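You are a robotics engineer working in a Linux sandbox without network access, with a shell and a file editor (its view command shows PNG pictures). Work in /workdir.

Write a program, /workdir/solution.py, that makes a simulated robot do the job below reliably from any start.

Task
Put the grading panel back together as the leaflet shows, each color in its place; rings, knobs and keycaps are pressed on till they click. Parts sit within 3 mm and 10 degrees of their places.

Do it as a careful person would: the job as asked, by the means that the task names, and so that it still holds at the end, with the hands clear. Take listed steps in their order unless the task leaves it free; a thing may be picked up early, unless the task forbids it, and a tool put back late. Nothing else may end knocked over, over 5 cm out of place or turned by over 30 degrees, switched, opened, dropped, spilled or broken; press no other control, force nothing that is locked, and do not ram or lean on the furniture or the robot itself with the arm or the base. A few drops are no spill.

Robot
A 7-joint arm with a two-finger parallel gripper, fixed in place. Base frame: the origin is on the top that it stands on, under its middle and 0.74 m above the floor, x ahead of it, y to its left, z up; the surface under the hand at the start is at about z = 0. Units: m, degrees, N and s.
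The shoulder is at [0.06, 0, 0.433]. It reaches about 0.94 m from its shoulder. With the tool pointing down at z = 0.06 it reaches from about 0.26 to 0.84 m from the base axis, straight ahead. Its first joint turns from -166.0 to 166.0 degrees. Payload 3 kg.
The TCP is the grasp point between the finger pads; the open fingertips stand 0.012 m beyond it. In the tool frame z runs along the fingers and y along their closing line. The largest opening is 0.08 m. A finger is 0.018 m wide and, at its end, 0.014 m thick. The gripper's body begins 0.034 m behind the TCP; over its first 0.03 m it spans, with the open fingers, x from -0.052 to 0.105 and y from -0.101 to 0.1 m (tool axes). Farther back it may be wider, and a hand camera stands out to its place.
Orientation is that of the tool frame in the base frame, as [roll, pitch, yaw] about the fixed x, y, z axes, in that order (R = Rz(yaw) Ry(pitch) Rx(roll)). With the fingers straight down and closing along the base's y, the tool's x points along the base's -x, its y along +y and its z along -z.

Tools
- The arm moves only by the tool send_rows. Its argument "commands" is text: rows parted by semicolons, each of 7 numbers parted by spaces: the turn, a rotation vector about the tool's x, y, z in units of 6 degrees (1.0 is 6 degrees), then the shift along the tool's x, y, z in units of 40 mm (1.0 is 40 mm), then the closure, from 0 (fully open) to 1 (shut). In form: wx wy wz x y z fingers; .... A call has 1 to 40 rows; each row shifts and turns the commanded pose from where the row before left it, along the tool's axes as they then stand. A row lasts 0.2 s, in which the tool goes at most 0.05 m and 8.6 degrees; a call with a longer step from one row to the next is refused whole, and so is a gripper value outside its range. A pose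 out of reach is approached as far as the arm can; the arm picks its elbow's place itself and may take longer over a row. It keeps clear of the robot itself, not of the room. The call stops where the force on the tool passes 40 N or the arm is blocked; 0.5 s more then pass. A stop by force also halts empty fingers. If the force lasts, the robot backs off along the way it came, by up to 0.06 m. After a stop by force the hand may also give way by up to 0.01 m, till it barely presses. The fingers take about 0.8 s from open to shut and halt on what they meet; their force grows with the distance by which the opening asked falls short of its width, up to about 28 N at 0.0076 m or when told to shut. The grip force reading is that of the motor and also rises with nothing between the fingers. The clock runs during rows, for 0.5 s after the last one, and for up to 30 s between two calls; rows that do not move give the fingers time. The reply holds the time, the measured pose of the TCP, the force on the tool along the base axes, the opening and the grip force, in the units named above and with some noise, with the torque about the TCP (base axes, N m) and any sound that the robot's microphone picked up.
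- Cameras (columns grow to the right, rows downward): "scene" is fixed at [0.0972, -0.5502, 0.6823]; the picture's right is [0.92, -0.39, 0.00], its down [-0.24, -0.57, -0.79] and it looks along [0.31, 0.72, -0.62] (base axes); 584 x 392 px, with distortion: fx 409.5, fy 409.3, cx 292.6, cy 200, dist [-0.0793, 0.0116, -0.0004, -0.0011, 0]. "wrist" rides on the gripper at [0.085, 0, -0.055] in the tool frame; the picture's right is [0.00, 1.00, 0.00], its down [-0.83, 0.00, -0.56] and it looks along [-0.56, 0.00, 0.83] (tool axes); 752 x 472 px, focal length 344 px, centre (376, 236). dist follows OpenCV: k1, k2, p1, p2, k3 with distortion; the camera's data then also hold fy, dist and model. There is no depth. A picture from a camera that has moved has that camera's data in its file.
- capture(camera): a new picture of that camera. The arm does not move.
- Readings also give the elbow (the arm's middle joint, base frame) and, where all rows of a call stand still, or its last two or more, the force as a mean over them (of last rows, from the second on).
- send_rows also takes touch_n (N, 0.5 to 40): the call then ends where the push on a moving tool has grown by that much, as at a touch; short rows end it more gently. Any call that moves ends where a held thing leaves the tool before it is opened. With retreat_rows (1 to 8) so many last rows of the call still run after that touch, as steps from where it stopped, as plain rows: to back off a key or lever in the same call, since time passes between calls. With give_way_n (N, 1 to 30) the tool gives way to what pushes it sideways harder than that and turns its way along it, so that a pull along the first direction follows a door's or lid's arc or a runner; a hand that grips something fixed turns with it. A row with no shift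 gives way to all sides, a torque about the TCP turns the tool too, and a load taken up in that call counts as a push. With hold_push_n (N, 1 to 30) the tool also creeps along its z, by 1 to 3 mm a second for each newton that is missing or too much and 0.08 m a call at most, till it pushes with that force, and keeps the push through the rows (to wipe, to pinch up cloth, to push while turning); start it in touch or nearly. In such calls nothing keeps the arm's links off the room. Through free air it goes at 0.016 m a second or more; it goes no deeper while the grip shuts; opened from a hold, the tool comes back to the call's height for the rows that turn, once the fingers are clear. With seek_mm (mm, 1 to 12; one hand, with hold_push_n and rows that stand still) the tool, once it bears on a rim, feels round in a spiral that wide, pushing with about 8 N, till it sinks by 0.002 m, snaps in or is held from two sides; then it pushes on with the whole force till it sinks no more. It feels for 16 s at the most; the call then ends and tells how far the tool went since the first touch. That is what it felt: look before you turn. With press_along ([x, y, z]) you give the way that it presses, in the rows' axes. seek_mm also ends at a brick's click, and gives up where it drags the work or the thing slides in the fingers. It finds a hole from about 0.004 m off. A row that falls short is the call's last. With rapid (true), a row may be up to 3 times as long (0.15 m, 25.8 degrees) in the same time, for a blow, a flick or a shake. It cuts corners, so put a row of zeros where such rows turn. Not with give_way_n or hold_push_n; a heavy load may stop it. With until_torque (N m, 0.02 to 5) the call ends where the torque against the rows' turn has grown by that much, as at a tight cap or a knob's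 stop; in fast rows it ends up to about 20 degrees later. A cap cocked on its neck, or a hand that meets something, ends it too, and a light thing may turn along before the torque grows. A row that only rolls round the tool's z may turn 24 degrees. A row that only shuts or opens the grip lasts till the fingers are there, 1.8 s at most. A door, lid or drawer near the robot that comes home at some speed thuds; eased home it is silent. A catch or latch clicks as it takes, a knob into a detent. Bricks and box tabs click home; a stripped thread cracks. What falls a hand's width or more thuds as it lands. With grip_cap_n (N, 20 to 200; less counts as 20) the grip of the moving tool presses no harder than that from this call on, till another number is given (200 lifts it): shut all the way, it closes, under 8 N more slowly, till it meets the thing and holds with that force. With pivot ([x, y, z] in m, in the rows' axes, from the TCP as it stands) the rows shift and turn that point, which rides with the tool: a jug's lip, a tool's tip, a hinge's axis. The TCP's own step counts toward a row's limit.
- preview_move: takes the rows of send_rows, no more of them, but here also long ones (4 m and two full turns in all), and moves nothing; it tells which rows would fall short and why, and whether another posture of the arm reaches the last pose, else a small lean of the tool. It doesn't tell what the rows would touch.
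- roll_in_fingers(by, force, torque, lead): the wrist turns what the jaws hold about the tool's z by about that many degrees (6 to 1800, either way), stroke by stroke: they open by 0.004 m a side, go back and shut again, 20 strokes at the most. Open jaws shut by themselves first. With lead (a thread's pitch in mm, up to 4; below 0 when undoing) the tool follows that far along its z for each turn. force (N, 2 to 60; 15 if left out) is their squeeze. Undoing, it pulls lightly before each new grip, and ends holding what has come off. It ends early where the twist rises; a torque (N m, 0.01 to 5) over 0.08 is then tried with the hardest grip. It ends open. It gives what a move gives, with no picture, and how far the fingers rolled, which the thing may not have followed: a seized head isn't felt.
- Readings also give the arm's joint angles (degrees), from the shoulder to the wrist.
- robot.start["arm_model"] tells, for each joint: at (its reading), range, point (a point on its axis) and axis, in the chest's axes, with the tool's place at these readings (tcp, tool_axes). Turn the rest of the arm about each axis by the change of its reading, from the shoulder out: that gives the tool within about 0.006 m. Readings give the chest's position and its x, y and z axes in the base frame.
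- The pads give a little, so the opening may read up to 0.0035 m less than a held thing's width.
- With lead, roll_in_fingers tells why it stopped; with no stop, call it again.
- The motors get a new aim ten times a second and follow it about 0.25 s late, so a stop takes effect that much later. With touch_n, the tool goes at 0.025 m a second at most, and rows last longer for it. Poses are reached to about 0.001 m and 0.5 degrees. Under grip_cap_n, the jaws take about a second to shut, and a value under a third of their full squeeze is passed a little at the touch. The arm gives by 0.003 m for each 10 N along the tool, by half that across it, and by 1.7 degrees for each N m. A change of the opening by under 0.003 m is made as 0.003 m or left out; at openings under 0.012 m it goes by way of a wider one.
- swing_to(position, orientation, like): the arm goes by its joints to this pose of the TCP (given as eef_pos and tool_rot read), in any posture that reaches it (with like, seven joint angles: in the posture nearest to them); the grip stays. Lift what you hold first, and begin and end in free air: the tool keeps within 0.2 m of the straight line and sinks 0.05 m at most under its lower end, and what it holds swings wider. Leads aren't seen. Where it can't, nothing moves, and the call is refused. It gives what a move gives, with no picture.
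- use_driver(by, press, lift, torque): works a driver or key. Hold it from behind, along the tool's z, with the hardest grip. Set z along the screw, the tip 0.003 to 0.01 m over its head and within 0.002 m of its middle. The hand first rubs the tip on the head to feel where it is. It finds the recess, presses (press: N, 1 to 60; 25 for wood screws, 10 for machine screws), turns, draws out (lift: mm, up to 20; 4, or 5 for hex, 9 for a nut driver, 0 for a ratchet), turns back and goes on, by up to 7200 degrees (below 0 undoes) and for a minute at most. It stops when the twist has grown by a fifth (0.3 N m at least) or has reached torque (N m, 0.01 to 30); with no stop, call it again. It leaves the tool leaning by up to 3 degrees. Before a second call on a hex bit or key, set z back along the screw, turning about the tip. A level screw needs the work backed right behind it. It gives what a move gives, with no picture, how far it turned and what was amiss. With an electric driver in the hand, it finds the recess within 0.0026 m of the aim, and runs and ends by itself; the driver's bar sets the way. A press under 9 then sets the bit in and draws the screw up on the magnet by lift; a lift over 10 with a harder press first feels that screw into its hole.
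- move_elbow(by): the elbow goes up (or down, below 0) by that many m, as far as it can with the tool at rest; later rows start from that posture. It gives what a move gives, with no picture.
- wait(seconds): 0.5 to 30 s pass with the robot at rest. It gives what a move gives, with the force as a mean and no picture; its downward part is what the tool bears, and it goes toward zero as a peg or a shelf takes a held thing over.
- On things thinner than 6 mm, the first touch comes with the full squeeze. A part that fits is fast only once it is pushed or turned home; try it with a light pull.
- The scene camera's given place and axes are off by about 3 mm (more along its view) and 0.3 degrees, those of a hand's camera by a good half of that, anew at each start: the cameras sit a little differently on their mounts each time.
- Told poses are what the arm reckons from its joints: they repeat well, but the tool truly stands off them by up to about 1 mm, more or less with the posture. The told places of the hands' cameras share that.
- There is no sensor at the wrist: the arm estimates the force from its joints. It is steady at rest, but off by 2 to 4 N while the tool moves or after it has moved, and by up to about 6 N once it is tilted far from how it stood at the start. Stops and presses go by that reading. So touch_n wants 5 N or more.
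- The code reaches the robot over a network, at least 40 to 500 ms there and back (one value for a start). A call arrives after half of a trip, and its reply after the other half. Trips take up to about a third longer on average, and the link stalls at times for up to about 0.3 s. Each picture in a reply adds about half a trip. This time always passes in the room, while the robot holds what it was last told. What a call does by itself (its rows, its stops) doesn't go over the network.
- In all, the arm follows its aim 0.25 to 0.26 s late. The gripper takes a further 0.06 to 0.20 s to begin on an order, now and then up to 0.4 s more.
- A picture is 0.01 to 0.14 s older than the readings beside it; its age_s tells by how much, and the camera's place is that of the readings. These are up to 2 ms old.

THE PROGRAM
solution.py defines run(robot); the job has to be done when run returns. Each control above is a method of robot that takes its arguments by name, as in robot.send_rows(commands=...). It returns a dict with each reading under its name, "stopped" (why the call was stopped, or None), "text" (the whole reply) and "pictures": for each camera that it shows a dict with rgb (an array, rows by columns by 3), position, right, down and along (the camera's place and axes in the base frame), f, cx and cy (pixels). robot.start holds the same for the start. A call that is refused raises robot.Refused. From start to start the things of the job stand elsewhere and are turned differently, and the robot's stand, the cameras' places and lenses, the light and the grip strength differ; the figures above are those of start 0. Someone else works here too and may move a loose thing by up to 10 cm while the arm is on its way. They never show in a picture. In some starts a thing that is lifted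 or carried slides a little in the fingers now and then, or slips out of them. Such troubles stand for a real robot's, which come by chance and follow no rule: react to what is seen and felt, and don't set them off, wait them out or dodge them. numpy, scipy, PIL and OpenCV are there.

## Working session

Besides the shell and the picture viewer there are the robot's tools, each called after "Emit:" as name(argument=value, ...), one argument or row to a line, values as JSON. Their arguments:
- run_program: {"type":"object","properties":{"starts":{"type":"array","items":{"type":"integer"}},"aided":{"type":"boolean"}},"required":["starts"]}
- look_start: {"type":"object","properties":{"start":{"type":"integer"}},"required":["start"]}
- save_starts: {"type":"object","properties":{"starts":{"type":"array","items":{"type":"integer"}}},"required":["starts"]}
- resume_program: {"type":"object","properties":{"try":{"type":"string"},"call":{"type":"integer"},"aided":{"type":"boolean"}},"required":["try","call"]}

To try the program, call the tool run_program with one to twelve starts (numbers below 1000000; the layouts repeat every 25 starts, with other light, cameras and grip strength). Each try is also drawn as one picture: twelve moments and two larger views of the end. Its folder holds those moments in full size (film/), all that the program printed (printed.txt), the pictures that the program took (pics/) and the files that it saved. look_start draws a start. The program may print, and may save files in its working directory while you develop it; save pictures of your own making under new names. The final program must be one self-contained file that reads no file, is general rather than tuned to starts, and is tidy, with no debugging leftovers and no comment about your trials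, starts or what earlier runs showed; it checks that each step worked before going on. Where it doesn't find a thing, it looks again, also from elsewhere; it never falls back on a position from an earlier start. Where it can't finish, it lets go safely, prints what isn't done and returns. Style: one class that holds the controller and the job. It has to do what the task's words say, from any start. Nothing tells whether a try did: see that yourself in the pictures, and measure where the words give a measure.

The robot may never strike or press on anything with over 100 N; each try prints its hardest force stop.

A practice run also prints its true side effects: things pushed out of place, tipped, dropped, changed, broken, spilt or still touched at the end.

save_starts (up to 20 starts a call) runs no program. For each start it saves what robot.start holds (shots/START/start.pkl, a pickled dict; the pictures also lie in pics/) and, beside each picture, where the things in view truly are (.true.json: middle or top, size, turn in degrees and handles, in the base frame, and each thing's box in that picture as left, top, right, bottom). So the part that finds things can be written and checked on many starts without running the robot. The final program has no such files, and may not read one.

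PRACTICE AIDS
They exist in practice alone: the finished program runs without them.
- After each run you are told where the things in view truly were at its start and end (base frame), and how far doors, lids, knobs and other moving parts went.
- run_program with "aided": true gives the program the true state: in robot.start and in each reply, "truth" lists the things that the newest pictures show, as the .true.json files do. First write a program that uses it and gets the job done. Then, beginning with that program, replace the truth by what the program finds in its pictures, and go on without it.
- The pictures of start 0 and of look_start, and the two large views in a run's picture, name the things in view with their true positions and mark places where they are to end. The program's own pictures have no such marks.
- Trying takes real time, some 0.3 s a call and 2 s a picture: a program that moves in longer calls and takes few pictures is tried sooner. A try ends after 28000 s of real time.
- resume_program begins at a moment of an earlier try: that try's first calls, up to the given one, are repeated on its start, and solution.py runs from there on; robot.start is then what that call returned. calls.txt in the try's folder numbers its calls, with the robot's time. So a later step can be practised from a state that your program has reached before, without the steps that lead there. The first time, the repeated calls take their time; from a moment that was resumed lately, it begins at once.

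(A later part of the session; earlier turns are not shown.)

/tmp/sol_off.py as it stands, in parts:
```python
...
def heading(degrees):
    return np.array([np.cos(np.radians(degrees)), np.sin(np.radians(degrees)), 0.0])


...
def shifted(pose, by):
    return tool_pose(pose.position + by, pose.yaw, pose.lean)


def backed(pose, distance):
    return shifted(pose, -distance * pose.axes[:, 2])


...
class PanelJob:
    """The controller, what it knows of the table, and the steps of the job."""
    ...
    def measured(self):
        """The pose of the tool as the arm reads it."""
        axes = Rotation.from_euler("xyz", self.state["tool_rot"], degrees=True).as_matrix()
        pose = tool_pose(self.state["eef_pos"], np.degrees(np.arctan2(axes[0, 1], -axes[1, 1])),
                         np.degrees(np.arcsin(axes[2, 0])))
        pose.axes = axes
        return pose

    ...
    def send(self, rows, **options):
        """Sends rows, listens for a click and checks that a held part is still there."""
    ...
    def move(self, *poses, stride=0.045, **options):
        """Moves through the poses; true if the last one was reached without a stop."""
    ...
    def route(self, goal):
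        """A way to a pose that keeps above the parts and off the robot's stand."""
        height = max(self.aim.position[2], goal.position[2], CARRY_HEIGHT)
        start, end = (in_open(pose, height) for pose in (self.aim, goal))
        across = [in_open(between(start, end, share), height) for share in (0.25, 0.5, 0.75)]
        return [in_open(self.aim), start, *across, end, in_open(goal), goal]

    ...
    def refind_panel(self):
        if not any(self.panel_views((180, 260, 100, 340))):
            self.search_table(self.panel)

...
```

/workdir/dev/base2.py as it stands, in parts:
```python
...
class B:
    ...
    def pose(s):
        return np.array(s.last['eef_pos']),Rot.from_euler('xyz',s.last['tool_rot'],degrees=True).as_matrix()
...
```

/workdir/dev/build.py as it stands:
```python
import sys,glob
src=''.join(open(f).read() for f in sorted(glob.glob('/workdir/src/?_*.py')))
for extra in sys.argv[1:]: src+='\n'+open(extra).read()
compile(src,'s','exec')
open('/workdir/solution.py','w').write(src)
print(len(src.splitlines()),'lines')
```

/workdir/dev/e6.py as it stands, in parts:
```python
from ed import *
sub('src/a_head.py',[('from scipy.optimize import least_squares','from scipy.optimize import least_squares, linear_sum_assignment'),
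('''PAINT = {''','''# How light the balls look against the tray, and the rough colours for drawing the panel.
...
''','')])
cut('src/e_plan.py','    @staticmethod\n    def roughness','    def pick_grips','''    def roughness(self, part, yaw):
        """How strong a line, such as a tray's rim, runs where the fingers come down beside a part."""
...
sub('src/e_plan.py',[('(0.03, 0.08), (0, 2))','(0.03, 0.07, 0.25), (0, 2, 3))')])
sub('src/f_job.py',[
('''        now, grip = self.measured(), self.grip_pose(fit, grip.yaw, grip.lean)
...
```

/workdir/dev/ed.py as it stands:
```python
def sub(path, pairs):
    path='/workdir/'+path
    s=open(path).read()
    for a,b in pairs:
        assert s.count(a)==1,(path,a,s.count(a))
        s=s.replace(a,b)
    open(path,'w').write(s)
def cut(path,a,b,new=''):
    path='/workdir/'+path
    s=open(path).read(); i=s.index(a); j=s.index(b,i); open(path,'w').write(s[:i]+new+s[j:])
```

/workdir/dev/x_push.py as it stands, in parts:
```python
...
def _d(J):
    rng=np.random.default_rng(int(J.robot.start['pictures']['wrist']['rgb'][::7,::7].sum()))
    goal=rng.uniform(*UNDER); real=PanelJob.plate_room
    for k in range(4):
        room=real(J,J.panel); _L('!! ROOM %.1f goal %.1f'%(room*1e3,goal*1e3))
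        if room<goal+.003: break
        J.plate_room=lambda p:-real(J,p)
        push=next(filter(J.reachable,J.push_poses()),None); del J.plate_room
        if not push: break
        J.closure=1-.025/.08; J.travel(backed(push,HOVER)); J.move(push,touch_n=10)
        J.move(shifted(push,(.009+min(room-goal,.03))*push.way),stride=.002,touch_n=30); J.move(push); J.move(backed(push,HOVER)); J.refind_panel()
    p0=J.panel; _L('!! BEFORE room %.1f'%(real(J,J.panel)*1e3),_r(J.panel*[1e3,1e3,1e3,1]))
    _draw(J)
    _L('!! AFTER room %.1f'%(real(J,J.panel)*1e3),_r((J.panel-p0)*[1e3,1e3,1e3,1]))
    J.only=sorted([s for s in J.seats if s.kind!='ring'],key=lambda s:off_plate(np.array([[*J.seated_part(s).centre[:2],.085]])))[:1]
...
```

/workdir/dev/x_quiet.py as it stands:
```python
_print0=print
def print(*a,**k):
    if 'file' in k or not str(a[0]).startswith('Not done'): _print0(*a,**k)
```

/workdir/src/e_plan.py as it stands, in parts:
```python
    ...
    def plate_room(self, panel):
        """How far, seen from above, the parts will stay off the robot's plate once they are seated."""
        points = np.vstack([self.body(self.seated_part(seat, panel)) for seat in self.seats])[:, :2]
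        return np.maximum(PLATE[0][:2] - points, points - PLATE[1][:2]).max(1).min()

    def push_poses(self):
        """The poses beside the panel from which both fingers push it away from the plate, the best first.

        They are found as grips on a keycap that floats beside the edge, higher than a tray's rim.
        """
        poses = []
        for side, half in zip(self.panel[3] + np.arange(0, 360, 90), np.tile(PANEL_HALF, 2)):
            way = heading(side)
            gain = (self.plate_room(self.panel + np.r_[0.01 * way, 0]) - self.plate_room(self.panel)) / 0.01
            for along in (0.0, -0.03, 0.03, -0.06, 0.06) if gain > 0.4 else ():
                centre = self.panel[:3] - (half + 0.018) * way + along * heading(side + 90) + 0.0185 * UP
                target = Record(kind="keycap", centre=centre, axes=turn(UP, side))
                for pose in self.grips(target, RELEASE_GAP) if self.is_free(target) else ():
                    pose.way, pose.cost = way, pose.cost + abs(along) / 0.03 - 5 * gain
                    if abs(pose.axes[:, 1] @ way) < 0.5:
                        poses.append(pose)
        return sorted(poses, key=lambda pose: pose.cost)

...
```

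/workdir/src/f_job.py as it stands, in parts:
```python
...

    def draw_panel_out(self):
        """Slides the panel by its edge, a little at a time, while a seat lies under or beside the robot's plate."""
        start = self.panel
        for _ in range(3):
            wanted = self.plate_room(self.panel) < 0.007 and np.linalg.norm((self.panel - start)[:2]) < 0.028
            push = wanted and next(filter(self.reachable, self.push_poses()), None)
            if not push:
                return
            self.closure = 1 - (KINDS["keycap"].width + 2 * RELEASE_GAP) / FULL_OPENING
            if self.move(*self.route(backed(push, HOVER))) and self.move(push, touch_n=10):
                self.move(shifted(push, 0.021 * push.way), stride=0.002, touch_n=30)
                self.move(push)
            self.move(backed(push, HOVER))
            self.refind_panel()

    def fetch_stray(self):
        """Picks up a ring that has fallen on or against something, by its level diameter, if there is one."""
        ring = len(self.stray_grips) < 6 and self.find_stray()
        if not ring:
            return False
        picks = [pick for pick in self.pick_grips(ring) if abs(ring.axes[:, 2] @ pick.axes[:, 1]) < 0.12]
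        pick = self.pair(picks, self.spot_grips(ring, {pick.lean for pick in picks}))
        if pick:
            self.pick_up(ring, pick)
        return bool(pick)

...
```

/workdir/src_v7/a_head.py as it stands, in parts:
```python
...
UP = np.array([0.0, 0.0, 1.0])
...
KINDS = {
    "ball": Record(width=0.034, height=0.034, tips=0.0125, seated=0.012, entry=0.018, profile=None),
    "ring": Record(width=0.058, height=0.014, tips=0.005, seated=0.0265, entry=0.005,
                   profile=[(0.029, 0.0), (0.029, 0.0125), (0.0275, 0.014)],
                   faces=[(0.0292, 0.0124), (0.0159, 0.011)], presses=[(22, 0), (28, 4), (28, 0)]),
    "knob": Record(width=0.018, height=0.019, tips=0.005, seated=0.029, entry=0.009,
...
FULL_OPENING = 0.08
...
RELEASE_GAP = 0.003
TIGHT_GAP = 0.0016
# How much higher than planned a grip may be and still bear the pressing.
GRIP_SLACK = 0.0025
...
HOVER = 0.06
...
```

Emit:
resume_program(
  try="037_start595",
  call=78,
  aided=true,
)

```text
start 595: the program ran to its end; ended at 158 s after 23 calls; force stops 0; side effects: none; picture: runs/039_start595/film.png
truly, at the start (base frame, m): grading panel middle [0.218, 0.321, 0.019], turned -165.0 degrees; black trackball middle [0.308, 0.536, 0.022], turned 90.0 degrees; grey trackball middle [0.393, 0.535, 0.022], turned 90.0 degrees; white trackball middle [0.223, 0.536, 0.022], turned 90.0 degrees; trackball ring middle [0.019, 0.614, 0.007], turned -51.0 degrees; trackball ring middle [0.309, 0.636, 0.011], turned 90.0 degrees; trackball ring middle [0.394, 0.635, 0.011], turned 90.0 degrees; red knob middle [0.288, 0.123, 0.014], turned 90.0 degrees; green knob middle [0.289, -0.017, 0.014], turned 90.0 degrees; blue knob middle [0.338, 0.054, 0.014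], turned 90.0 degrees; white knob middle [0.238, 0.053, 0.014], turned 90.0 degrees; white knob middle [0.388, 0.124, 0.014], turned 90.0 degrees; yellow keycap middle [0.338, 0.124, 0.012], turned -90.0 degrees; teal keycap middle [0.238, 0.123, 0.012], turned -81.0 degrees; teal keycap middle [0.388, 0.054, 0.012], turned -99.0 degrees; orange keycap middle [0.239, -0.017, 0.012], turned -90.0 degrees
truly, at the end (base frame, m): grading panel middle [0.218, 0.32, 0.019], turned -164.0 degrees; black trackball middle [0.308, 0.536, 0.022], turned 90.0 degrees; grey trackball middle [0.393, 0.535, 0.022], turned 90.0 degrees; white trackball middle [0.223, 0.536, 0.022], turned 90.0 degrees; trackball ring middle [0.019, 0.614, 0.007], turned -51.0 degrees; trackball ring middle [0.309, 0.636, 0.011], turned 90.0 degrees; trackball ring middle [0.394, 0.635, 0.011], turned 90.0 degrees; red knob middle [0.288, 0.123, 0.014], turned 90.0 degrees; white knob middle [0.238, 0.053, 0.014], turned 90.0 degrees; white knob middle [0.388, 0.124, 0.014], turned 90.0 degrees; yellow keycap middle [0.338, 0.124, 0.012], turned -90.0 degrees; teal keycap middle [0.238, 0.123, 0.012], turned -81.0 degrees; orange keycap middle [0.239, -0.017, 0.012], turned -90.0 degrees; purple keycap middle [0.188, 0.123, 0.012], turned -99.0 degrees; purple keycap middle [0.288, 0.053, 0.012], turned -90.0 degrees; keycap tray middle [0.288, 0.053, 0.006], turned -90.0 degrees
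1 cmd 1.5 got 0.9 z 27.1 [179.7, -0.2, -73.8] [0.6, -0.4, -0.2] [0.07, 0.01, 0.0] 
2 cmd 3.0 got 1.9 z 27.0 [179.7, -0.2, -73.8] [0.5, -1.5, -1.3] [0.28, -0.11, 0.02] 
3 cmd 4.5 got 3.7 z 27.1 [179.7, -0.2, -73.8] [0.6, -2.6, -0.7] [0.32, -0.13, 0.17] 
4 cmd 6.0 got 5.0 z 26.8 [179.7, -0.2, -73.8] [1.6, -2.6, -2.2] [0.34, 0.06, 0.08] 
5 cmd 7.5 got 6.6 z 27.0 [179.7, -0.2, -73.8] [0.7, -2.2, -2.2] [0.24, -0.06, 0.11] 
6 cmd 9.0 got 7.7 z 26.7 [179.7, -0.2, -73.8] [0.1, -1.1, -1.5] [0.06, -0.13, 0.09] 
7 cmd 10.5 got 9.9 z 27.3 [179.7, -0.2, -73.9] [0.3, -1.1, -1.7] [0.1, -0.15, 0.09] 
8 cmd 12.0 got 10.2 z 27.2 [179.7, -0.3, -74.0] [1.8, -3.2, -1.3] [0.03, -0.17, 0.01] 
9 cmd 13.5 got 10.2 z 27.2 [179.6, -0.3, -74.1] [1.6, -6.8, -0.7] [0.04, -0.2, -0.08] 
10 cmd 15.0 got 10.3 z 27.2 [179.6, -0.4, -74.4] [3.9, -11.7, -0.2] [0.0, -0.24, -0.14] 
11 cmd 16.5 got 11.2 z 27.3 [179.6, -0.4, -74.3] [5.7, -13.2, -0.1] [0.07, -0.12, -0.14] 
12 cmd 18.0 got 13.0 z 27.8 [179.5, -0.4, -74.1] [4.1, -13.6, 2.1] [0.12, -0.12, -0.02] 
13 cmd 19.5 got 14.3 z 28.0 [179.6, -0.5, -74.0] [5.5, -14.8, 1.8] [0.16, -0.26, 0.05] 
14 cmd 21.0 got 15.4 z 27.5 [179.5, -0.4, -74.0] [6.7, -15.0, 4.5] [0.05, 0.06, 0.17] 
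15 cmd 22.5 got 16.8 z 27.7 [179.5, -0.5, -73.9] [5.7, -15.6, -0.9] [0.1, -0.1, 0.19] 
16 cmd 24.0 got 18.6 z 27.7 [179.6, -0.4, -73.8] [8.4, -14.5, 0.8] [0.01, 0.12, 0.22] 
17 cmd 25.5 got 19.9 z 27.6 [179.8, -0.4, -73.8] [6.7, -13.0, -0.8] [0.03, -0.07, 0.26] 
18 cmd 27.0 got 21.3 z 27.1 [179.7, -0.4, -73.8] [6.3, -14.1, 1.2] [0.21, 0.15, 0.24] 
19 cmd 28.5 got 22.4 z 27.2 [179.7, -0.5, -73.7] [5.9, -13.9, 2.0] [0.11, -0.02, 0.2] 
20 cmd 30.0 got 24.5 z 27.8 [179.7, -0.5, -73.7] [6.8, -15.6, 1.5] [0.21, 0.04, 0.06]
```

```bash
cd /workdir; cat > dev/x_exp.py <<'E'

def run(robot):
    robot.start["pictures"]=robot.capture(camera="wrist")["pictures"]
    J=PanelJob(robot); J.closure=1-.025/.08
    p=J.aim; way=heading(p.yaw+180); at=0.0
    for stride,touch in ((.002,None),(.002,30),(.001,30),(.001,None),(.004,None)):
        o={'touch_n':touch} if touch else {}
        J.aim=J.measured()
        J.move(shifted(p,(at+.026)*way),stride=stride,**o)
        s=J.state; m=J.measured(); got=(m.position-p.position)@way
        print(stride,touch,'cmd %.1f got %.1f z %.1f'%((at+.026)*1e3,got*1e3,m.position[2]*1e3),s['tool_rot'],s['wrist_force'],s['wrist_torque'],(s['stopped'] or '')[:400])
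        at=got-.010
        J.move(shifted(p,(at-.005)*way)); J.aim=J.measured(); J.move(shifted(p,at*way))
    J.move(backed(J.aim,.06))
E
python3 dev/build.py dev/x_exp.py; cat runs/037_start595/printed.txt | head
```

```text
1450 lines
calls 129 pics 22 real 163 s
```

Emit:
resume_program(
  try="037_start595",
  call=78,
)

```text
start 595: the program ran to its end; ended at 168 s after 17 calls; force stops 4, the hardest at 40 N; side effects: none; picture: runs/040_start595/film.png
truly, at the start (base frame, m): grading panel middle [0.218, 0.321, 0.019], turned -165.0 degrees; black trackball middle [0.308, 0.536, 0.022], turned 90.0 degrees; grey trackball middle [0.393, 0.535, 0.022], turned 90.0 degrees; white trackball middle [0.223, 0.536, 0.022], turned 90.0 degrees; trackball ring middle [0.019, 0.614, 0.007], turned -51.0 degrees; trackball ring middle [0.309, 0.636, 0.011], turned 90.0 degrees; trackball ring middle [0.394, 0.635, 0.011], turned 90.0 degrees; red knob middle [0.288, 0.123, 0.014], turned 90.0 degrees; green knob middle [0.289, -0.017, 0.014], turned 90.0 degrees; blue knob middle [0.338, 0.054, 0.014], turned 90.0 degrees; white knob middle [0.238, 0.053, 0.014], turned 90.0 degrees; white knob middle [0.388, 0.124, 0.014], turned 90.0 degrees; yellow keycap middle [0.338, 0.124, 0.012], turned -90.0 degrees; teal keycap middle [0.238, 0.123, 0.012], turned -81.0 degrees; teal keycap middle [0.388, 0.054, 0.012], turned -99.0 degrees; orange keycap middle [0.239, -0.017, 0.012], turned -90.0 degrees
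truly, at the end (base frame, m): grading panel middle [0.215, 0.328, 0.019], turned -163.0 degrees; black trackball middle [0.308, 0.536, 0.022], turned 90.0 degrees; grey trackball middle [0.393, 0.535, 0.022], turned 90.0 degrees; white trackball middle [0.223, 0.536, 0.022], turned 90.0 degrees; trackball ring middle [0.019, 0.614, 0.007], turned -51.0 degrees; trackball ring middle [0.309, 0.636, 0.011], turned 90.0 degrees; trackball ring middle [0.394, 0.635, 0.011], turned 90.0 degrees; red knob middle [0.288, 0.123, 0.014], turned 90.0 degrees; white knob middle [0.238, 0.053, 0.014], turned 90.0 degrees; yellow keycap middle [0.338, 0.124, 0.012], turned -90.0 degrees; teal keycap middle [0.238, 0.123, 0.012], turned -81.0 degrees; orange keycap middle [0.239, -0.017, 0.012], turned -90.0 degrees; purple keycap middle [0.188, 0.123, 0.012], turned -99.0 degrees; keycap tray middle [0.288, 0.053, 0.006], turned -90.0 degrees; panel leaflet middle [0.595, 0.177, 0.133], turned -87.0 degrees; black power lead middle [0.261, -0.12, 0.006]
0.002 None cmd 26.0 got 20.4 z 27.7 [179.8, -0.4, -73.9] [6.2, -13.7, -2.3] [0.28, 0.01, 0.29] 
0.002 30 cmd 36.4 got 28.8 z 27.6 [179.8, -0.2, -73.6] [1.2, -0.7, -1.3] [0.03, -0.08, 0.04] stopped in row 15: the force on the tool passed its limit at 40 N (the readings are from after the stop); the commanded pose is now the measured one
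0.001 30 cmd 44.8 got 31.2 z 26.9 [179.7, 0.0, -73.6] [1.0, -1.5, -1.9] [0.21, 0.08, 0.05] stopped in row 20: the force on the tool passed its limit at 40 N (the readings are from after the stop); the commanded pose is now the measured one
0.001 None cmd 47.2 got 32.0 z 27.2 [-179.9, -0.1, -73.6] [1.3, -0.9, -0.9] [0.01, -0.01, 0.01] stopped in row 17: the force on the tool passed its limit at 40 N (the readings are from after the stop); the commanded pose is now the measured one
0.004 None cmd 48.0 got 32.8 z 27.2 [179.9, -0.3, -73.7] [0.3, -1.3, -1.9] [0.1, 0.0, -0.03] stopped in row 6: the force on the tool passed its limit at 40 N (the readings are from after the stop); the commanded pose is now the measured one
```

View /workdir/runs/040_start595/film.png

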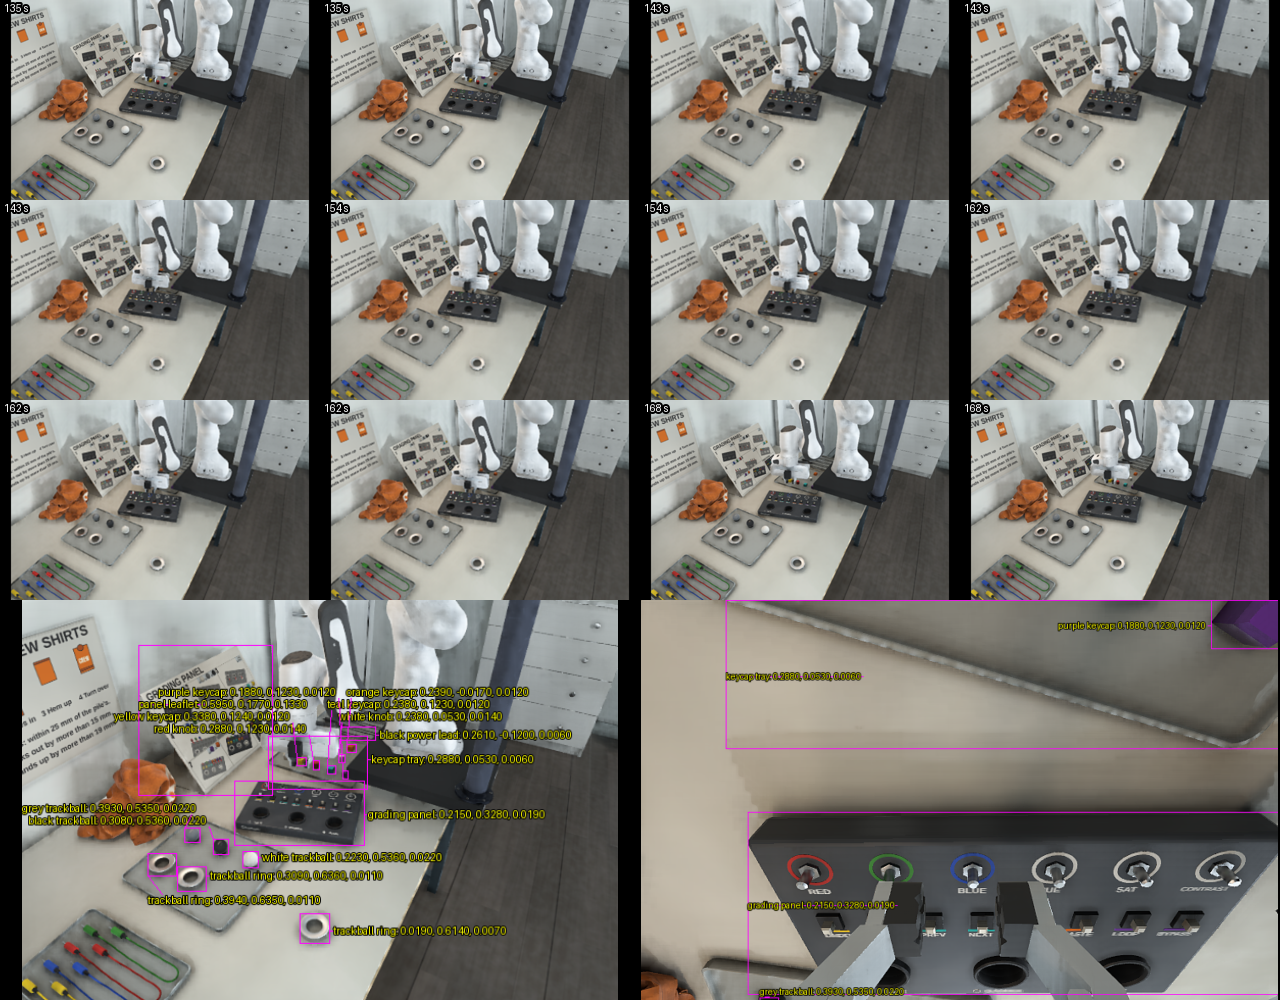

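```bash
cd /workdir; tail -20 runs/040_start595/calls.txt | head -12; cat > dev/x_exp.py <<'E'

def run(robot):
    robot.start["pictures"]=robot.capture(camera="wrist")["pictures"]
    J=PanelJob(robot); J.closure=1-.025/.08
    p=J.aim; way=heading(p.yaw+180)
    for k in range(5,22):
        rows=J.rows([shifted(p,.0015*k*way)],.002,7.5)
        J.send(rows); J.aim=shifted(p,.0015*k*way)
        s=J.state; m=J.measured()
        print(k,'cmd %.1f got %.1f z %.1f'%(1.5*k,(m.position-p.position)@way*1e3,m.position[2]*1e3),s['tool_rot'],s['wrist_force'],s['wrist_torque'],(s['stopped'] or '')[:60])
        if s['stopped']: break
    J.aim=J.measured(); J.move(p); J.move(backed(p,.06))
E
python3 dev/build.py dev/x_exp.py
```

```text
76 131.9 s preview_move
77 134.9 s send_rows
78 138.2 s send_rows
79 138.3 s capture
80 141.9 s send_rows
81 142.9 s send_rows
82 144.0 s send_rows
83 147.5 s send_rows
84 148.6 s send_rows
85 149.6 s send_rows
86 154.1 s send_rows
87 155.1 s send_rows
1448 lines
```

Emit:
resume_program(
  try="040_start595",
  call=85,
)

```text
start 595: the program ran to its end; ended at 167 s after 20 calls; force stops 1, the hardest at 40 N; side effects: none; picture: runs/041_start595/film.png
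truly, at the start (base frame, m): grading panel middle [0.218, 0.321, 0.019], turned -165.0 degrees; black trackball middle [0.308, 0.536, 0.022], turned 90.0 degrees; grey trackball middle [0.393, 0.535, 0.022], turned 90.0 degrees; white trackball middle [0.223, 0.536, 0.022], turned 90.0 degrees; trackball ring middle [0.019, 0.614, 0.007], turned -51.0 degrees; trackball ring middle [0.309, 0.636, 0.011], turned 90.0 degrees; trackball ring middle [0.394, 0.635, 0.011], turned 90.0 degrees; red knob middle [0.288, 0.123, 0.014], turned 90.0 degrees; green knob middle [0.289, -0.017, 0.014], turned 90.0 degrees; blue knob middle [0.338, 0.054, 0.014], turned 90.0 degrees; white knob middle [0.238, 0.053, 0.014], turned 90.0 degrees; white knob middle [0.388, 0.124, 0.014], turned 90.0 degrees; yellow keycap middle [0.338, 0.124, 0.012], turned -90.0 degrees; teal keycap middle [0.238, 0.123, 0.012], turned -81.0 degrees; teal keycap middle [0.388, 0.054, 0.012], turned -99.0 degrees; orange keycap middle [0.239, -0.017, 0.012], turned -90.0 degrees
truly, at the end (base frame, m): grading panel middle [0.212, 0.339, 0.019], turned -163.0 degrees; black trackball middle [0.308, 0.536, 0.022], turned 90.0 degrees; grey trackball middle [0.393, 0.535, 0.022], turned 90.0 degrees; white trackball middle [0.223, 0.536, 0.022], turned 90.0 degrees; trackball ring middle [0.019, 0.614, 0.007], turned -51.0 degrees; trackball ring middle [0.309, 0.636, 0.011], turned 90.0 degrees; trackball ring middle [0.394, 0.635, 0.011], turned 90.0 degrees; red knob middle [0.288, 0.123, 0.014], turned 90.0 degrees; white knob middle [0.238, 0.053, 0.014], turned 90.0 degrees; yellow keycap middle [0.338, 0.124, 0.012], turned -90.0 degrees; teal keycap middle [0.238, 0.123, 0.012],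 turned -81.0 degrees; orange keycap middle [0.239, -0.017, 0.012], turned -90.0 degrees; purple keycap middle [0.188, 0.123, 0.012], turned -99.0 degrees; keycap tray middle [0.288, 0.053, 0.006], turned -90.0 degrees; panel leaflet middle [0.595, 0.177, 0.133], turned -87.0 degrees; black power lead middle [0.261, -0.12, 0.006]
5 cmd 7.5 got 7.3 z 27.2 [179.8, -0.2, -74.1] [1.5, -2.4, -2.5] [0.12, -0.06, -0.05] 
6 cmd 9.0 got 8.7 z 27.1 [179.8, -0.2, -74.1] [1.3, -1.5, -2.4] [0.04, 0.0, -0.06] 
7 cmd 10.5 got 9.9 z 27.1 [179.8, -0.2, -74.1] [0.8, -1.1, -3.0] [0.15, -0.06, -0.01] 
8 cmd 12.0 got 10.0 z 27.1 [179.7, -0.3, -74.1] [1.8, -6.6, -1.6] [0.14, -0.05, 0.12] 
9 cmd 13.5 got 10.0 z 27.1 [179.7, -0.3, -74.0] [3.5, -9.3, -1.3] [0.13, -0.02, 0.16] 
10 cmd 15.0 got 10.1 z 27.1 [179.7, -0.4, -74.0] [5.1, -11.8, -1.1] [0.13, -0.02, 0.22] 
11 cmd 16.5 got 10.9 z 27.1 [179.5, -0.5, -73.9] [6.0, -13.3, -3.2] [0.15, -0.03, 0.17] 
12 cmd 18.0 got 12.7 z 27.0 [179.5, -0.5, -73.9] [5.5, -13.0, 0.7] [0.02, 0.12, 0.2] 
13 cmd 19.5 got 14.2 z 27.2 [179.7, -0.1, -73.9] [5.9, -15.7, 0.3] [0.24, 0.05, 0.13] 
14 cmd 21.0 got 15.6 z 26.8 [179.7, -0.1, -73.9] [5.1, -13.7, -0.9] [0.06, -0.11, 0.2] 
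15 cmd 22.5 got 17.1 z 27.1 [179.6, -0.1, -73.9] [6.0, -14.9, 0.1] [0.15, -0.09, 0.32] 
16 cmd 24.0 got 18.5 z 26.9 [179.7, -0.1, -73.9] [5.9, -14.3, 2.6] [0.1, 0.0, 0.33] 
17 cmd 25.5 got 19.4 z 27.0 [179.6, -0.1, -73.9] [6.4, -14.5, 2.0] [0.13, 0.03, 0.33] 
18 cmd 27.0 got 21.8 z 26.6 [179.6, -0.1, -73.9] [4.5, -15.3, 2.1] [0.12, -0.09, 0.34] 
19 cmd 28.5 got 23.7 z 27.1 [179.7, -0.1, -73.8] [5.5, -12.5, 1.9] [-0.07, 0.25, 0.22] 
20 cmd 30.0 got 25.3 z 27.0 [179.7, 0.0, -73.8] [7.0, -12.2, -3.8] [0.19, -0.01, 0.23] 
21 cmd 31.5 got 25.3 z 27.0 [179.6, -0.1, -73.8] [6.3, -14.6, 1.0] [0.04, 0.12, 0.31]
```

```bash
cd /workdir/dev; cat > e1.py <<'E'
from ed import *
cut('src/f_job.py','    def draw_panel_out(self):','    def fetch_stray(self):','''    def shove(self, push, distance):
        """Pushes on from a pose, one short step at a time, till the tool has gone a distance or is held up."""
        for _ in range(int(distance / 0.0015) + 6):
            ahead = shifted(self.aim, 0.0015 * push.way)
            self.send(self.rows([ahead], 0.002, 1.0))
            self.aim = self.measured() if self.state["stopped"] else ahead
            if (self.state["stopped"] or np.linalg.norm(self.state["wrist_force"]) > 25
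                    or (self.measured().position - push.position) @ push.way > distance):
                return

    def draw_panel_out(self):
        """Slides the panel a little by its edge if a seat lies under or right beside the robot's plate."""
        start = self.panel
        for _ in range(3):
            room, leeway = self.plate_room(self.panel), 0.04 - np.linalg.norm((self.panel - start)[:2])
            push = room < 0.007 and leeway > 0.003 and next(filter(self.reachable, self.push_poses()), None)
            if not push:
                return
            self.closure = 1 - (KINDS["keycap"].width + 2 * RELEASE_GAP) / FULL_OPENING
            if self.move(*self.route(backed(push, HOVER))) and self.move(push, touch_n=10):
                self.shove(push, PUSH_GAP + min((0.012 - room) / push.gain, leeway))
                self.move(push)
            self.move(backed(push, HOVER))
            self.refind_panel()

''')
sub('src/e_plan.py',[("(half + 0.018) * way + along * heading(side + 90) + 0.0185 * UP","(half + PUSH_GAP + 0.009) * way + along * heading(side + 90) + 0.0185 * UP"),
("pose.way, pose.cost = way, pose.cost","pose.way, pose.gain, pose.cost = way, gain, pose.cost")])
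sub('src/a_head.py',[("# How much higher than planned","# The room between the fingers and the panel's edge before a push.\nPUSH_GAP = 0.009\n# How much higher than planned")])
E
python3 e1.py; cd ..; sed -i "s/J.move(shifted(push,(.009+min(room-goal,.03))\*push.way),stride=.002,touch_n=30)/J.shove(push,.009+min(room-goal,.03))/" dev/x_push.py; sed -i 's/UNDER=.*/UNDER=(-.028,-.005)/' dev/x_push.py; grep -n shove dev/x_push.py | cut -c1-80; python3 dev/build.py dev/x_log.py dev/x_quiet.py dev/x_push.py; awk 'length>120' src/*.py; grep -n "def push_poses" -A18 src/e_plan.py
```

```text
13:        J.shove(push,.009+min(room-goal,.03)); J.move(push); J.move(backed(pu
1551 lines
123:    def push_poses(self):
124-        """The poses beside the panel from which both fingers push it away from the plate, the best first.
125-
126-        They are found as grips on a keycap that floats beside the edge, higher than a tray's rim.
127-        """
128-        poses = []
129-        for side, half in zip(self.panel[3] + np.arange(0, 360, 90), np.tile(PANEL_HALF, 2)):
130-            way = heading(side)
131-            gain = (self.plate_room(self.panel + np.r_[0.01 * way, 0]) - self.plate_room(self.panel)) / 0.01
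132-            for along in (0.0, -0.03, 0.03, -0.06, 0.06) if gain > 0.4 else ():
133-                centre = self.panel[:3] - (half + PUSH_GAP + 0.009) * way + along * heading(side + 90) + 0.0185 * UP
134-                target = Record(kind="keycap", centre=centre, axes=turn(UP, side))
135-                for pose in self.grips(target, RELEASE_GAP) if self.is_free(target) else ():
136-                    pose.way, pose.gain, pose.cost = way, gain, pose.cost + abs(along) / 0.03 - 5 * gain
137-                    if abs(pose.axes[:, 1] @ way) < 0.5:
138-                        poses.append(pose)
139-        return sorted(poses, key=lambda pose: pose.cost)
140-
141-    def is_free(self, target):
```

Emit:
run_program(
  starts=[570,595,577,552],
  aided=true,
)

```text
start 570: the program ran to its end; ended at 150 s after 112 calls; force stops 0; side effects: none; picture: runs/042_start570/film.png
truly, at the start (base frame, m): grading panel middle [0.218, 0.321, 0.019], turned -165.0 degrees; black trackball middle [0.308, 0.536, 0.022], turned 90.0 degrees; grey trackball middle [0.393, 0.535, 0.022], turned 90.0 degrees; white trackball middle [0.223, 0.536, 0.022], turned 90.0 degrees; trackball ring middle [0.019, 0.614, 0.007], turned -51.0 degrees; trackball ring middle [0.309, 0.636, 0.011], turned 90.0 degrees; trackball ring middle [0.394, 0.635, 0.011], turned 90.0 degrees; red knob middle [0.288, 0.123, 0.014], turned 90.0 degrees; green knob middle [0.289, -0.017, 0.014], turned 90.0 degrees; blue knob middle [0.338, 0.054, 0.014], turned 90.0 degrees; white knob middle [0.188, 0.053, 0.014], turned 90.0 degrees; white knob middle [0.238, 0.053, 0.014], turned 90.0 degrees; white knob middle [0.388, 0.124, 0.014], turned 90.0 degrees; yellow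 keycap middle [0.338, 0.124, 0.012], turned -90.0 degrees; teal keycap middle [0.238, 0.123, 0.012], turned -81.0 degrees; teal keycap middle [0.388, 0.054, 0.012], turned -99.0 degrees
truly, at the end (base frame, m): grading panel middle [0.213, 0.333, 0.019], turned -164.0 degrees; black trackball middle [0.308, 0.536, 0.022], turned 90.0 degrees; grey trackball middle [0.393, 0.535, 0.022], turned 90.0 degrees; white trackball middle [0.223, 0.536, 0.022], turned 90.0 degrees; trackball ring middle [0.019, 0.614, 0.007], turned -51.0 degrees; trackball ring middle [0.309, 0.636, 0.011], turned 90.0 degrees; trackball ring middle [0.394, 0.635, 0.011], turned 90.0 degrees; red knob middle [0.288, 0.123, 0.014], turned 90.0 degrees; green knob middle [0.289, -0.017, 0.014], turned 90.0 degrees; blue knob middle [0.338, 0.054, 0.014], turned 90.0 degrees; white knob middle [0.188, 0.053, 0.014], turned 90.0 degrees; white knob middle [0.238, 0.053, 0.014], turned 90.0 degrees; white knob middle [0.121, 0.236, 0.038], turned 165.0 degrees; yellow keycap middle [0.189, -0.017, 0.012], turned -99.0 degrees; yellow keycap middle [0.338, 0.124, 0.012], turned -90.0 degrees; teal keycap middle [0.238, 0.123, 0.012], turned -81.0 degrees
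calls 112 pics 17 real 122 s

start 595: the program ran to its end; ended at 212 s after 156 calls; force stops 2, the hardest at 40 N; side effects: none; picture: runs/042_start595/film.png
truly, at the start (base frame, m): grading panel middle [0.218, 0.321, 0.019], turned -165.0 degrees; black trackball middle [0.308, 0.536, 0.022], turned 90.0 degrees; grey trackball middle [0.393, 0.535, 0.022], turned 90.0 degrees; white trackball middle [0.223, 0.536, 0.022], turned 90.0 degrees; trackball ring middle [0.019, 0.614, 0.007], turned -51.0 degrees; trackball ring middle [0.309, 0.636, 0.011], turned 90.0 degrees; trackball ring middle [0.394, 0.635, 0.011], turned 90.0 degrees; red knob middle [0.288, 0.123, 0.014], turned 90.0 degrees; green knob middle [0.289, -0.017, 0.014], turned 90.0 degrees; blue knob middle [0.338, 0.054, 0.014], turned 90.0 degrees; white knob middle [0.238, 0.053, 0.014], turned 90.0 degrees; white knob middle [0.388, 0.124, 0.014], turned 90.0 degrees; yellow keycap middle [0.338, 0.124, 0.012], turned -90.0 degrees; teal keycap middle [0.238, 0.123, 0.012], turned -81.0 degrees; teal keycap middle [0.388, 0.054, 0.012], turned -99.0 degrees; orange keycap middle [0.239, -0.017, 0.012], turned -90.0 degrees
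truly, at the end (base frame, m): grading panel middle [0.213, 0.334, 0.019], turned -163.0 degrees; black trackball middle [0.308, 0.536, 0.022], turned 90.0 degrees; grey trackball middle [0.393, 0.535, 0.022], turned 90.0 degrees; white trackball middle [0.223, 0.536, 0.022], turned 90.0 degrees; trackball ring middle [0.019, 0.614, 0.007], turned -51.0 degrees; trackball ring middle [0.309, 0.636, 0.011], turned 90.0 degrees; trackball ring middle [0.394, 0.635, 0.011], turned 90.0 degrees; red knob middle [0.288, 0.123, 0.014], turned 90.0 degrees; green knob middle [0.289, -0.017, 0.014], turned 90.0 degrees; blue knob middle [0.338, 0.054, 0.014], turned 90.0 degrees; white knob middle [0.238, 0.053, 0.014], turned 90.0 degrees; white knob middle [0.123, 0.236, 0.038], turned 165.0 degrees; yellow keycap middle [0.338, 0.124, 0.012], turned -90.0 degrees; teal keycap middle [0.238, 0.123, 0.012], turned -81.0 degrees; teal keycap middle [0.388, 0.054, 0.012], turned -99.0 degrees; orange keycap middle [0.239, -0.017, 0.012], turned -90.0 degrees
calls 156 pics 18 real 161 s

start 577: the program ran to its end; ended at 266 s after 210 calls; force stops 2, the hardest at 40 N; side effects: none; picture: runs/042_start577/film.png
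truly, at the start (base frame, m): grading panel middle [0.227, 0.36, 0.019], turned -160.0 degrees; black trackball middle [0.307, 0.576, 0.022], turned 91.0 degrees; grey trackball middle [0.392, 0.577, 0.022], turned 91.0 degrees; white trackball middle [0.222, 0.574, 0.022], turned 91.0 degrees; trackball ring middle [0.081, 0.599, 0.007], turned -3.0 degrees; trackball ring middle [0.305, 0.676, 0.011], turned 91.0 degrees; trackball ring middle [0.39, 0.677, 0.011], turned 91.0 degrees; red knob middle [0.283, 0.123, 0.014], turned 91.0 degrees; green knob middle [0.286, -0.017, 0.014], turned 91.0 degrees; blue knob middle [0.335, 0.053, 0.014], turned 91.0 degrees; white knob middle [0.235, 0.052, 0.014], turned 91.0 degrees; white knob middle [0.383, 0.124, 0.014], turned 91.0 degrees; yellow keycap middle [0.333, 0.123, 0.012], turned -89.0 degrees; teal keycap middle [0.233, 0.122, 0.012], turned -80.0 degrees; teal keycap middle [0.385, 0.054, 0.012], turned -98.0 degrees; orange keycap middle [0.236, -0.018, 0.012], turned -89.0 degrees
truly, at the end (base frame, m): grading panel middle [0.213, 0.342, 0.019], turned -159.0 degrees; black trackball middle [0.307, 0.576, 0.022], turned 91.0 degrees; grey trackball middle [0.392, 0.577, 0.022], turned 91.0 degrees; white trackball middle [0.222, 0.574, 0.022], turned 91.0 degrees; trackball ring middle [0.081, 0.599, 0.007], turned -3.0 degrees; trackball ring middle [0.305, 0.676, 0.011], turned 91.0 degrees; trackball ring middle [0.39, 0.677, 0.011], turned 91.0 degrees; red knob middle [0.283, 0.123, 0.014], turned 91.0 degrees; green knob middle [0.286, -0.017, 0.014], turned 91.0 degrees; blue knob middle [0.335, 0.053, 0.014], turned 91.0 degrees; white knob middle [0.235, 0.052, 0.014], turned 91.0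 degrees; white knob middle [0.13, 0.237, 0.038], turned 166.0 degrees; yellow keycap middle [0.333, 0.123, 0.012], turned -89.0 degrees; teal keycap middle [0.233, 0.122, 0.012], turned -80.0 degrees; teal keycap middle [0.385, 0.054, 0.012], turned -98.0 degrees; orange keycap middle [0.236, -0.018, 0.012], turned -89.0 degrees
calls 210 pics 20 real 195 s

start 552: the program ran to its end; ended at 318 s after 246 calls; force stops 2, the hardest at 40 N; side effects: none; picture: runs/042_start552/film.png
truly, at the start (base frame, m): grading panel middle [0.227, 0.36, 0.019], turned -160.0 degrees; black trackball middle [0.306, 0.576, 0.022], turned 91.0 degrees; grey trackball middle [0.391, 0.577, 0.022], turned 91.0 degrees; white trackball middle [0.221, 0.575, 0.022], turned 91.0 degrees; trackball ring middle [0.081, 0.599, 0.007], turned -3.0 degrees; trackball ring middle [0.305, 0.676, 0.011], turned 91.0 degrees; trackball ring middle [0.39, 0.677, 0.011], turned 91.0 degrees; red knob middle [0.283, 0.123, 0.014], turned 91.0 degrees; green knob middle [0.286, -0.017, 0.014], turned 91.0 degrees; blue knob middle [0.335, 0.054, 0.014], turned 91.0 degrees; white knob middle [0.185, 0.051, 0.014], turned 91.0 degrees; white knob middle [0.235, 0.052, 0.014], turned 91.0 degrees; white knob middle [0.383, 0.124, 0.014], turned 91.0 degrees; yellow keycap middle [0.186, -0.019, 0.012], turned -98.0 degrees; yellow keycap middle [0.333, 0.124, 0.012], turned -89.0 degrees; teal keycap middle [0.233, 0.122, 0.012], turned -80.0 degrees
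truly, at the end (base frame, m): grading panel middle [0.204, 0.343, 0.019], turned -159.0 degrees; black trackball middle [0.306, 0.576, 0.022], turned 91.0 degrees; grey trackball middle [0.391, 0.577, 0.022], turned 91.0 degrees; white trackball middle [0.221, 0.575, 0.022], turned 91.0 degrees; trackball ring middle [0.081, 0.599, 0.007], turned -3.0 degrees; trackball ring middle [0.305, 0.676, 0.011], turned 91.0 degrees; trackball ring middle [0.39, 0.677, 0.011], turned 91.0 degrees; red knob middle [0.283, 0.123, 0.014], turned 91.0 degrees; green knob middle [0.286, -0.017, 0.014], turned 91.0 degrees; blue knob middle [0.335, 0.054, 0.014], turned 91.0 degrees; white knob middle [0.185, 0.051, 0.014], turned 91.0 degrees; white knob middle [0.235, 0.052, 0.014], turned 91.0 degrees; white knob middle [0.122, 0.237, 0.038], turned 166.0 degrees; yellow keycap middle [0.186, -0.019, 0.012], turned -98.0 degrees; yellow keycap middle [0.333, 0.124, 0.012], turned -89.0 degrees; teal keycap middle [0.233, 0.122, 0.012], turned -80.0 degrees
calls 246 pics 21 real 226 s
```

```bash
cd /workdir; for s in 570 595 577 552; do d=runs/042_start$s; echo == $s; grep -E "ROOM|BEFORE|AFTER|PRINT|done|stopped" $d/log.txt | cut -c1-250 | sed -e 's/send_rows//' | uniq | head -30; done; grep -B3 "passed its limit" runs/042_start595/log.txt | cut -c1-150
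```

```text
== 570
!! ROOM -0.1 goal -7.8
!! ROOM -8.1 goal -7.8
!! BEFORE room -8.1 [218.9, 313.4, 0.6, 195.0]
!! AFTER room 9.9 [-6.6, 19.4, 0.3, 0.8]
105  15 {'touch_n': 6} t 138.4 [119.2, 239.0, 56.5] [179.9, -11.8, -89.9] F [0.5, -0.8, 1.0] op 0.0167 40.7 J [83, 29, -6, 166, -9, -4, -4] stopped in row 8: the force on the tool changed by as much as was asked; the commanded pose now lies 
106  5 {'hold_push_n': 20, 'press_along': [-0.2, -0.0, 0.98], 'seek_mm': 4} t 143.1 [119.9, 237.1, 46.3] [180.0, -11.3, -90.0] F [1.2, -0.6, 2.6] op 0.0167 40.9 J [83, 32, -6, 165, -8, -6, -4] stopped in row 5: it sank and bears again, or is
   done True
PRINT calls 112 pics 17 real 122 s
== 595
!! ROOM -1.1 goal -23.9
!! ROOM -23.1 goal -23.9
!! BEFORE room -23.1 [224.1, 296.8, 0.7, 195.7]
85  1 {} t 118.9 [277.9, 218.1, 27.2] [179.9, -0.1, -74.0] F [2.0, -1.5, -1.6] op 0.025 0.1 J [40, 39, 6, 158, 13, -18, -73] stopped in row 1: the force on the tool passed its limit at 40 N (the readings are from after the stop); the c 
126  1 {} t 165.5 [268.0, 248.4, 27.9] [179.4, -0.2, -73.5] F [1.2, -1.2, -1.1] op 0.025 0.0 J [47, 38, 5, 156, 11, -15, -66] stopped in row 1: the force on the tool passed its limit at 40 N (the readings are from after the stop); the c 
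!! AFTER room 8.4 [-12.3, 36.9, 0.4, 1.7]
149  15 {'touch_n': 6} t 199.6 [120.8, 236.8, 55.8] [-179.8, -11.8, -90.0] F [1.4, -0.2, -0.7] op 0.0168 40.4 J [83, 29, -7, 166, -9, -4, -4] stopped in row 9: the force on the tool changed by as much as was asked; the commanded pose now lie
150  5 {'hold_push_n': 20, 'press_along': [-0.2, 0.0, 0.98], 'seek_mm': 4} t 204.0 [122.2, 236.2, 46.9] [-179.9, -11.6, -89.9] F [2.6, 0.7, -0.7] op 0.0168 40.6 J [83, 32, -7, 165, -9, -6, -4] stopped in row 5: it sank and bears again, or is
   done True
PRINT calls 156 pics 18 real 161 s
== 577
!! ROOM 29.3 goal -16.4
!! ROOM -0.8 goal -16.4
!! ROOM -8.2 goal -16.4
!! ROOM -15.6 goal -16.4
!! BEFORE room -15.6 [222.1, 312.7, 0.3, 200.5]
151  1 {} t 188.6 [250.3, 235.2, 26.4] [179.8, -0.2, -69.8] F [1.4, -1.2, 0.6] op 0.0248 0.1 J [46, 39, 6, 159, 13, -19, -70] stopped in row 1: the force on the tool passed its limit at 40 N (the readings are from after the stop); the c 
180  1 {} t 223.1 [273.1, 258.9, 26.7] [179.5, -0.1, -69.1] F [1.1, -0.7, 1.6] op 0.0251 0.0 J [48, 39, 3, 155, 8, -13, -68] stopped in row 1: the force on the tool passed its limit at 40 N (the readings are from after the stop); the c 
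!! AFTER room 9.1 [-11.2, 27.4, 0.2, 0.7]
203  15 {'touch_n': 6} t 256.0 [128.5, 237.8, 56.6] [-179.7, -11.8, -90.1] F [-0.6, 1.0, 1.6] op 0.0172 27.2 J [82, 29, -7, 166, -5, -4, -7] stopped in row 9: the force on the tool changed by as much as was asked; the commanded pose now lies
204  5 {'hold_push_n': 20, 'press_along': [-0.2, 0.01, 0.98], 'seek_mm': 4} t 259.6 [129.4, 235.7, 46.4] [-179.6, -11.8, -90.2] F [-0.2, -0.1, 2.4] op 0.0172 27.2 J [82, 32, -6, 165, -5, -6, -7] stopped in row 5: it sank and bears again, or 
   done True
PRINT calls 210 pics 20 real 195 s
== 552
!! ROOM 30.1 goal -23.6
!! ROOM -0.2 goal -23.6
!! ROOM -12.1 goal -23.6
!! ROOM -21.0 goal -23.6
!! BEFORE room -21.0 [219.0, 304.8, 0.5, 200.6]
159  1 {} t 203.4 [248.3, 226.1, 26.9] [179.6, 0.0, -69.9] F [0.9, -0.6, -0.3] op 0.025 0.1 J [45, 40, 6, 160, 10, -20, -69] stopped in row 1: the force on the tool passed its limit at 40 N (the readings are from after the stop); the c 
185  1 {} t 237.0 [273.3, 244.6, 27.6] [179.6, -0.3, -69.7] F [0.1, -1.5, 1.4] op 0.025 0.1 J [46, 39, 3, 156, 9, -15, -69] stopped in row 1: the force on the tool passed its limit at 40 N (the readings are from after the stop); the c 
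!! AFTER room 9.9 [-14.7, 36.8, 0.3, 1.2]
239  15 {'touch_n': 6} t 307.9 [121.4, 237.1, 55.0] [179.9, -11.9, -90.0] F [0.0, -1.6, 0.6] op 0.0171 35.0 J [82, 29, -6, 166, -8, -4, -4] stopped in row 9: the force on the tool changed by as much as was asked; the commanded pose now lies 
240  5 {'hold_push_n': 20, 'press_along': [-0.21, -0.0, 0.98], 'seek_mm': 4} t 310.6 [122.3, 237.5, 46.2] [-179.9, -12.1, -90.1] F [-0.7, -1.1, 2.4] op 0.0171 35.4 J [82, 32, -6, 165, -8, -5, -4] stopped in row 5: it sank and bears again, or
   done True
PRINT calls 246 pics 21 real 226 s
82 send_rows 1 {} t 116.1 [279.6, 214.5, 27.3] [179.7, -0.1, -74.2] F [6.5, -13.1, -3.1] op 0.0248 0.0 J [39, 39, 6, 158, 13, -18, -73]  
83 send_rows 1 {} t 116.9 [278.9, 215.6, 27.6] [179.7, -0.2, -74.1] F [6.3, -16.0, 3.2] op 0.0248 0.0 J [40, 39, 6, 158, 13, -18, -73]  
84 send_rows 1 {} t 117.8 [278.6, 217.2, 27.6] [179.9, -0.2, -74.1] F [6.7, -14.2, 2.2] op 0.0248 0.1 J [40, 39, 6, 158, 13, -18, -73]  
85 send_rows 1 {} t 118.9 [277.9, 218.1, 27.2] [179.9, -0.1, -74.0] F [2.0, -1.5, -1.6] op 0.025 0.1 J [40, 39, 6, 158, 13, -18, -73] stopped in row 1
--
123 send_rows 1 {} t 162.6 [269.5, 243.6, 27.4] [179.5, -0.1, -73.7] F [4.9, -13.5, 1.0] op 0.025 0.0 J [46, 39, 5, 157, 11, -15, -67]  
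124 send_rows 1 {} t 163.4 [269.3, 245.4, 27.5] [179.5, -0.2, -73.7] F [4.6, -13.8, 4.5] op 0.025 0.1 J [46, 39, 5, 156, 11, -15, -67]  
125 send_rows 1 {} t 164.3 [268.9, 246.6, 27.6] [179.5, -0.1, -73.7] F [4.8, -14.3, 9.1] op 0.0252 0.9 J [46, 39, 5, 156, 11, -15, -66]  
126 send_rows 1 {} t 165.5 [268.0, 248.4, 27.9] [179.4, -0.2, -73.5] F [1.2, -1.2, -1.1] op 0.025 0.0 J [47, 38, 5, 156, 11, -15, -66] stopped in row 
```

```bash
cd /workdir; sed -i 's/^        for _ in range(3):\n            room/XX/' src/f_job.py; python3 - <<'E'
import sys; sys.path.insert(0,'dev')
s=open('src/f_job.py').read()
s=s.replace("        for _ in range(3):\n            room, leeway","        for _ in range(4):\n            room, leeway")
open('src/f_job.py','w').write(s)
E
python3 dev/build.py dev/x_log.py dev/x_quiet.py; cat dev/x_quiet.py; python3 dev/ends.py 035; cat runs/035_start822/printed.txt
```

```text
1529 lines
_print0=print
def print(*a,**k):
    if 'file' in k or not str(a[0]).startswith('Not done'): _print0(*a,**k)
silver ring: the part did not click
```

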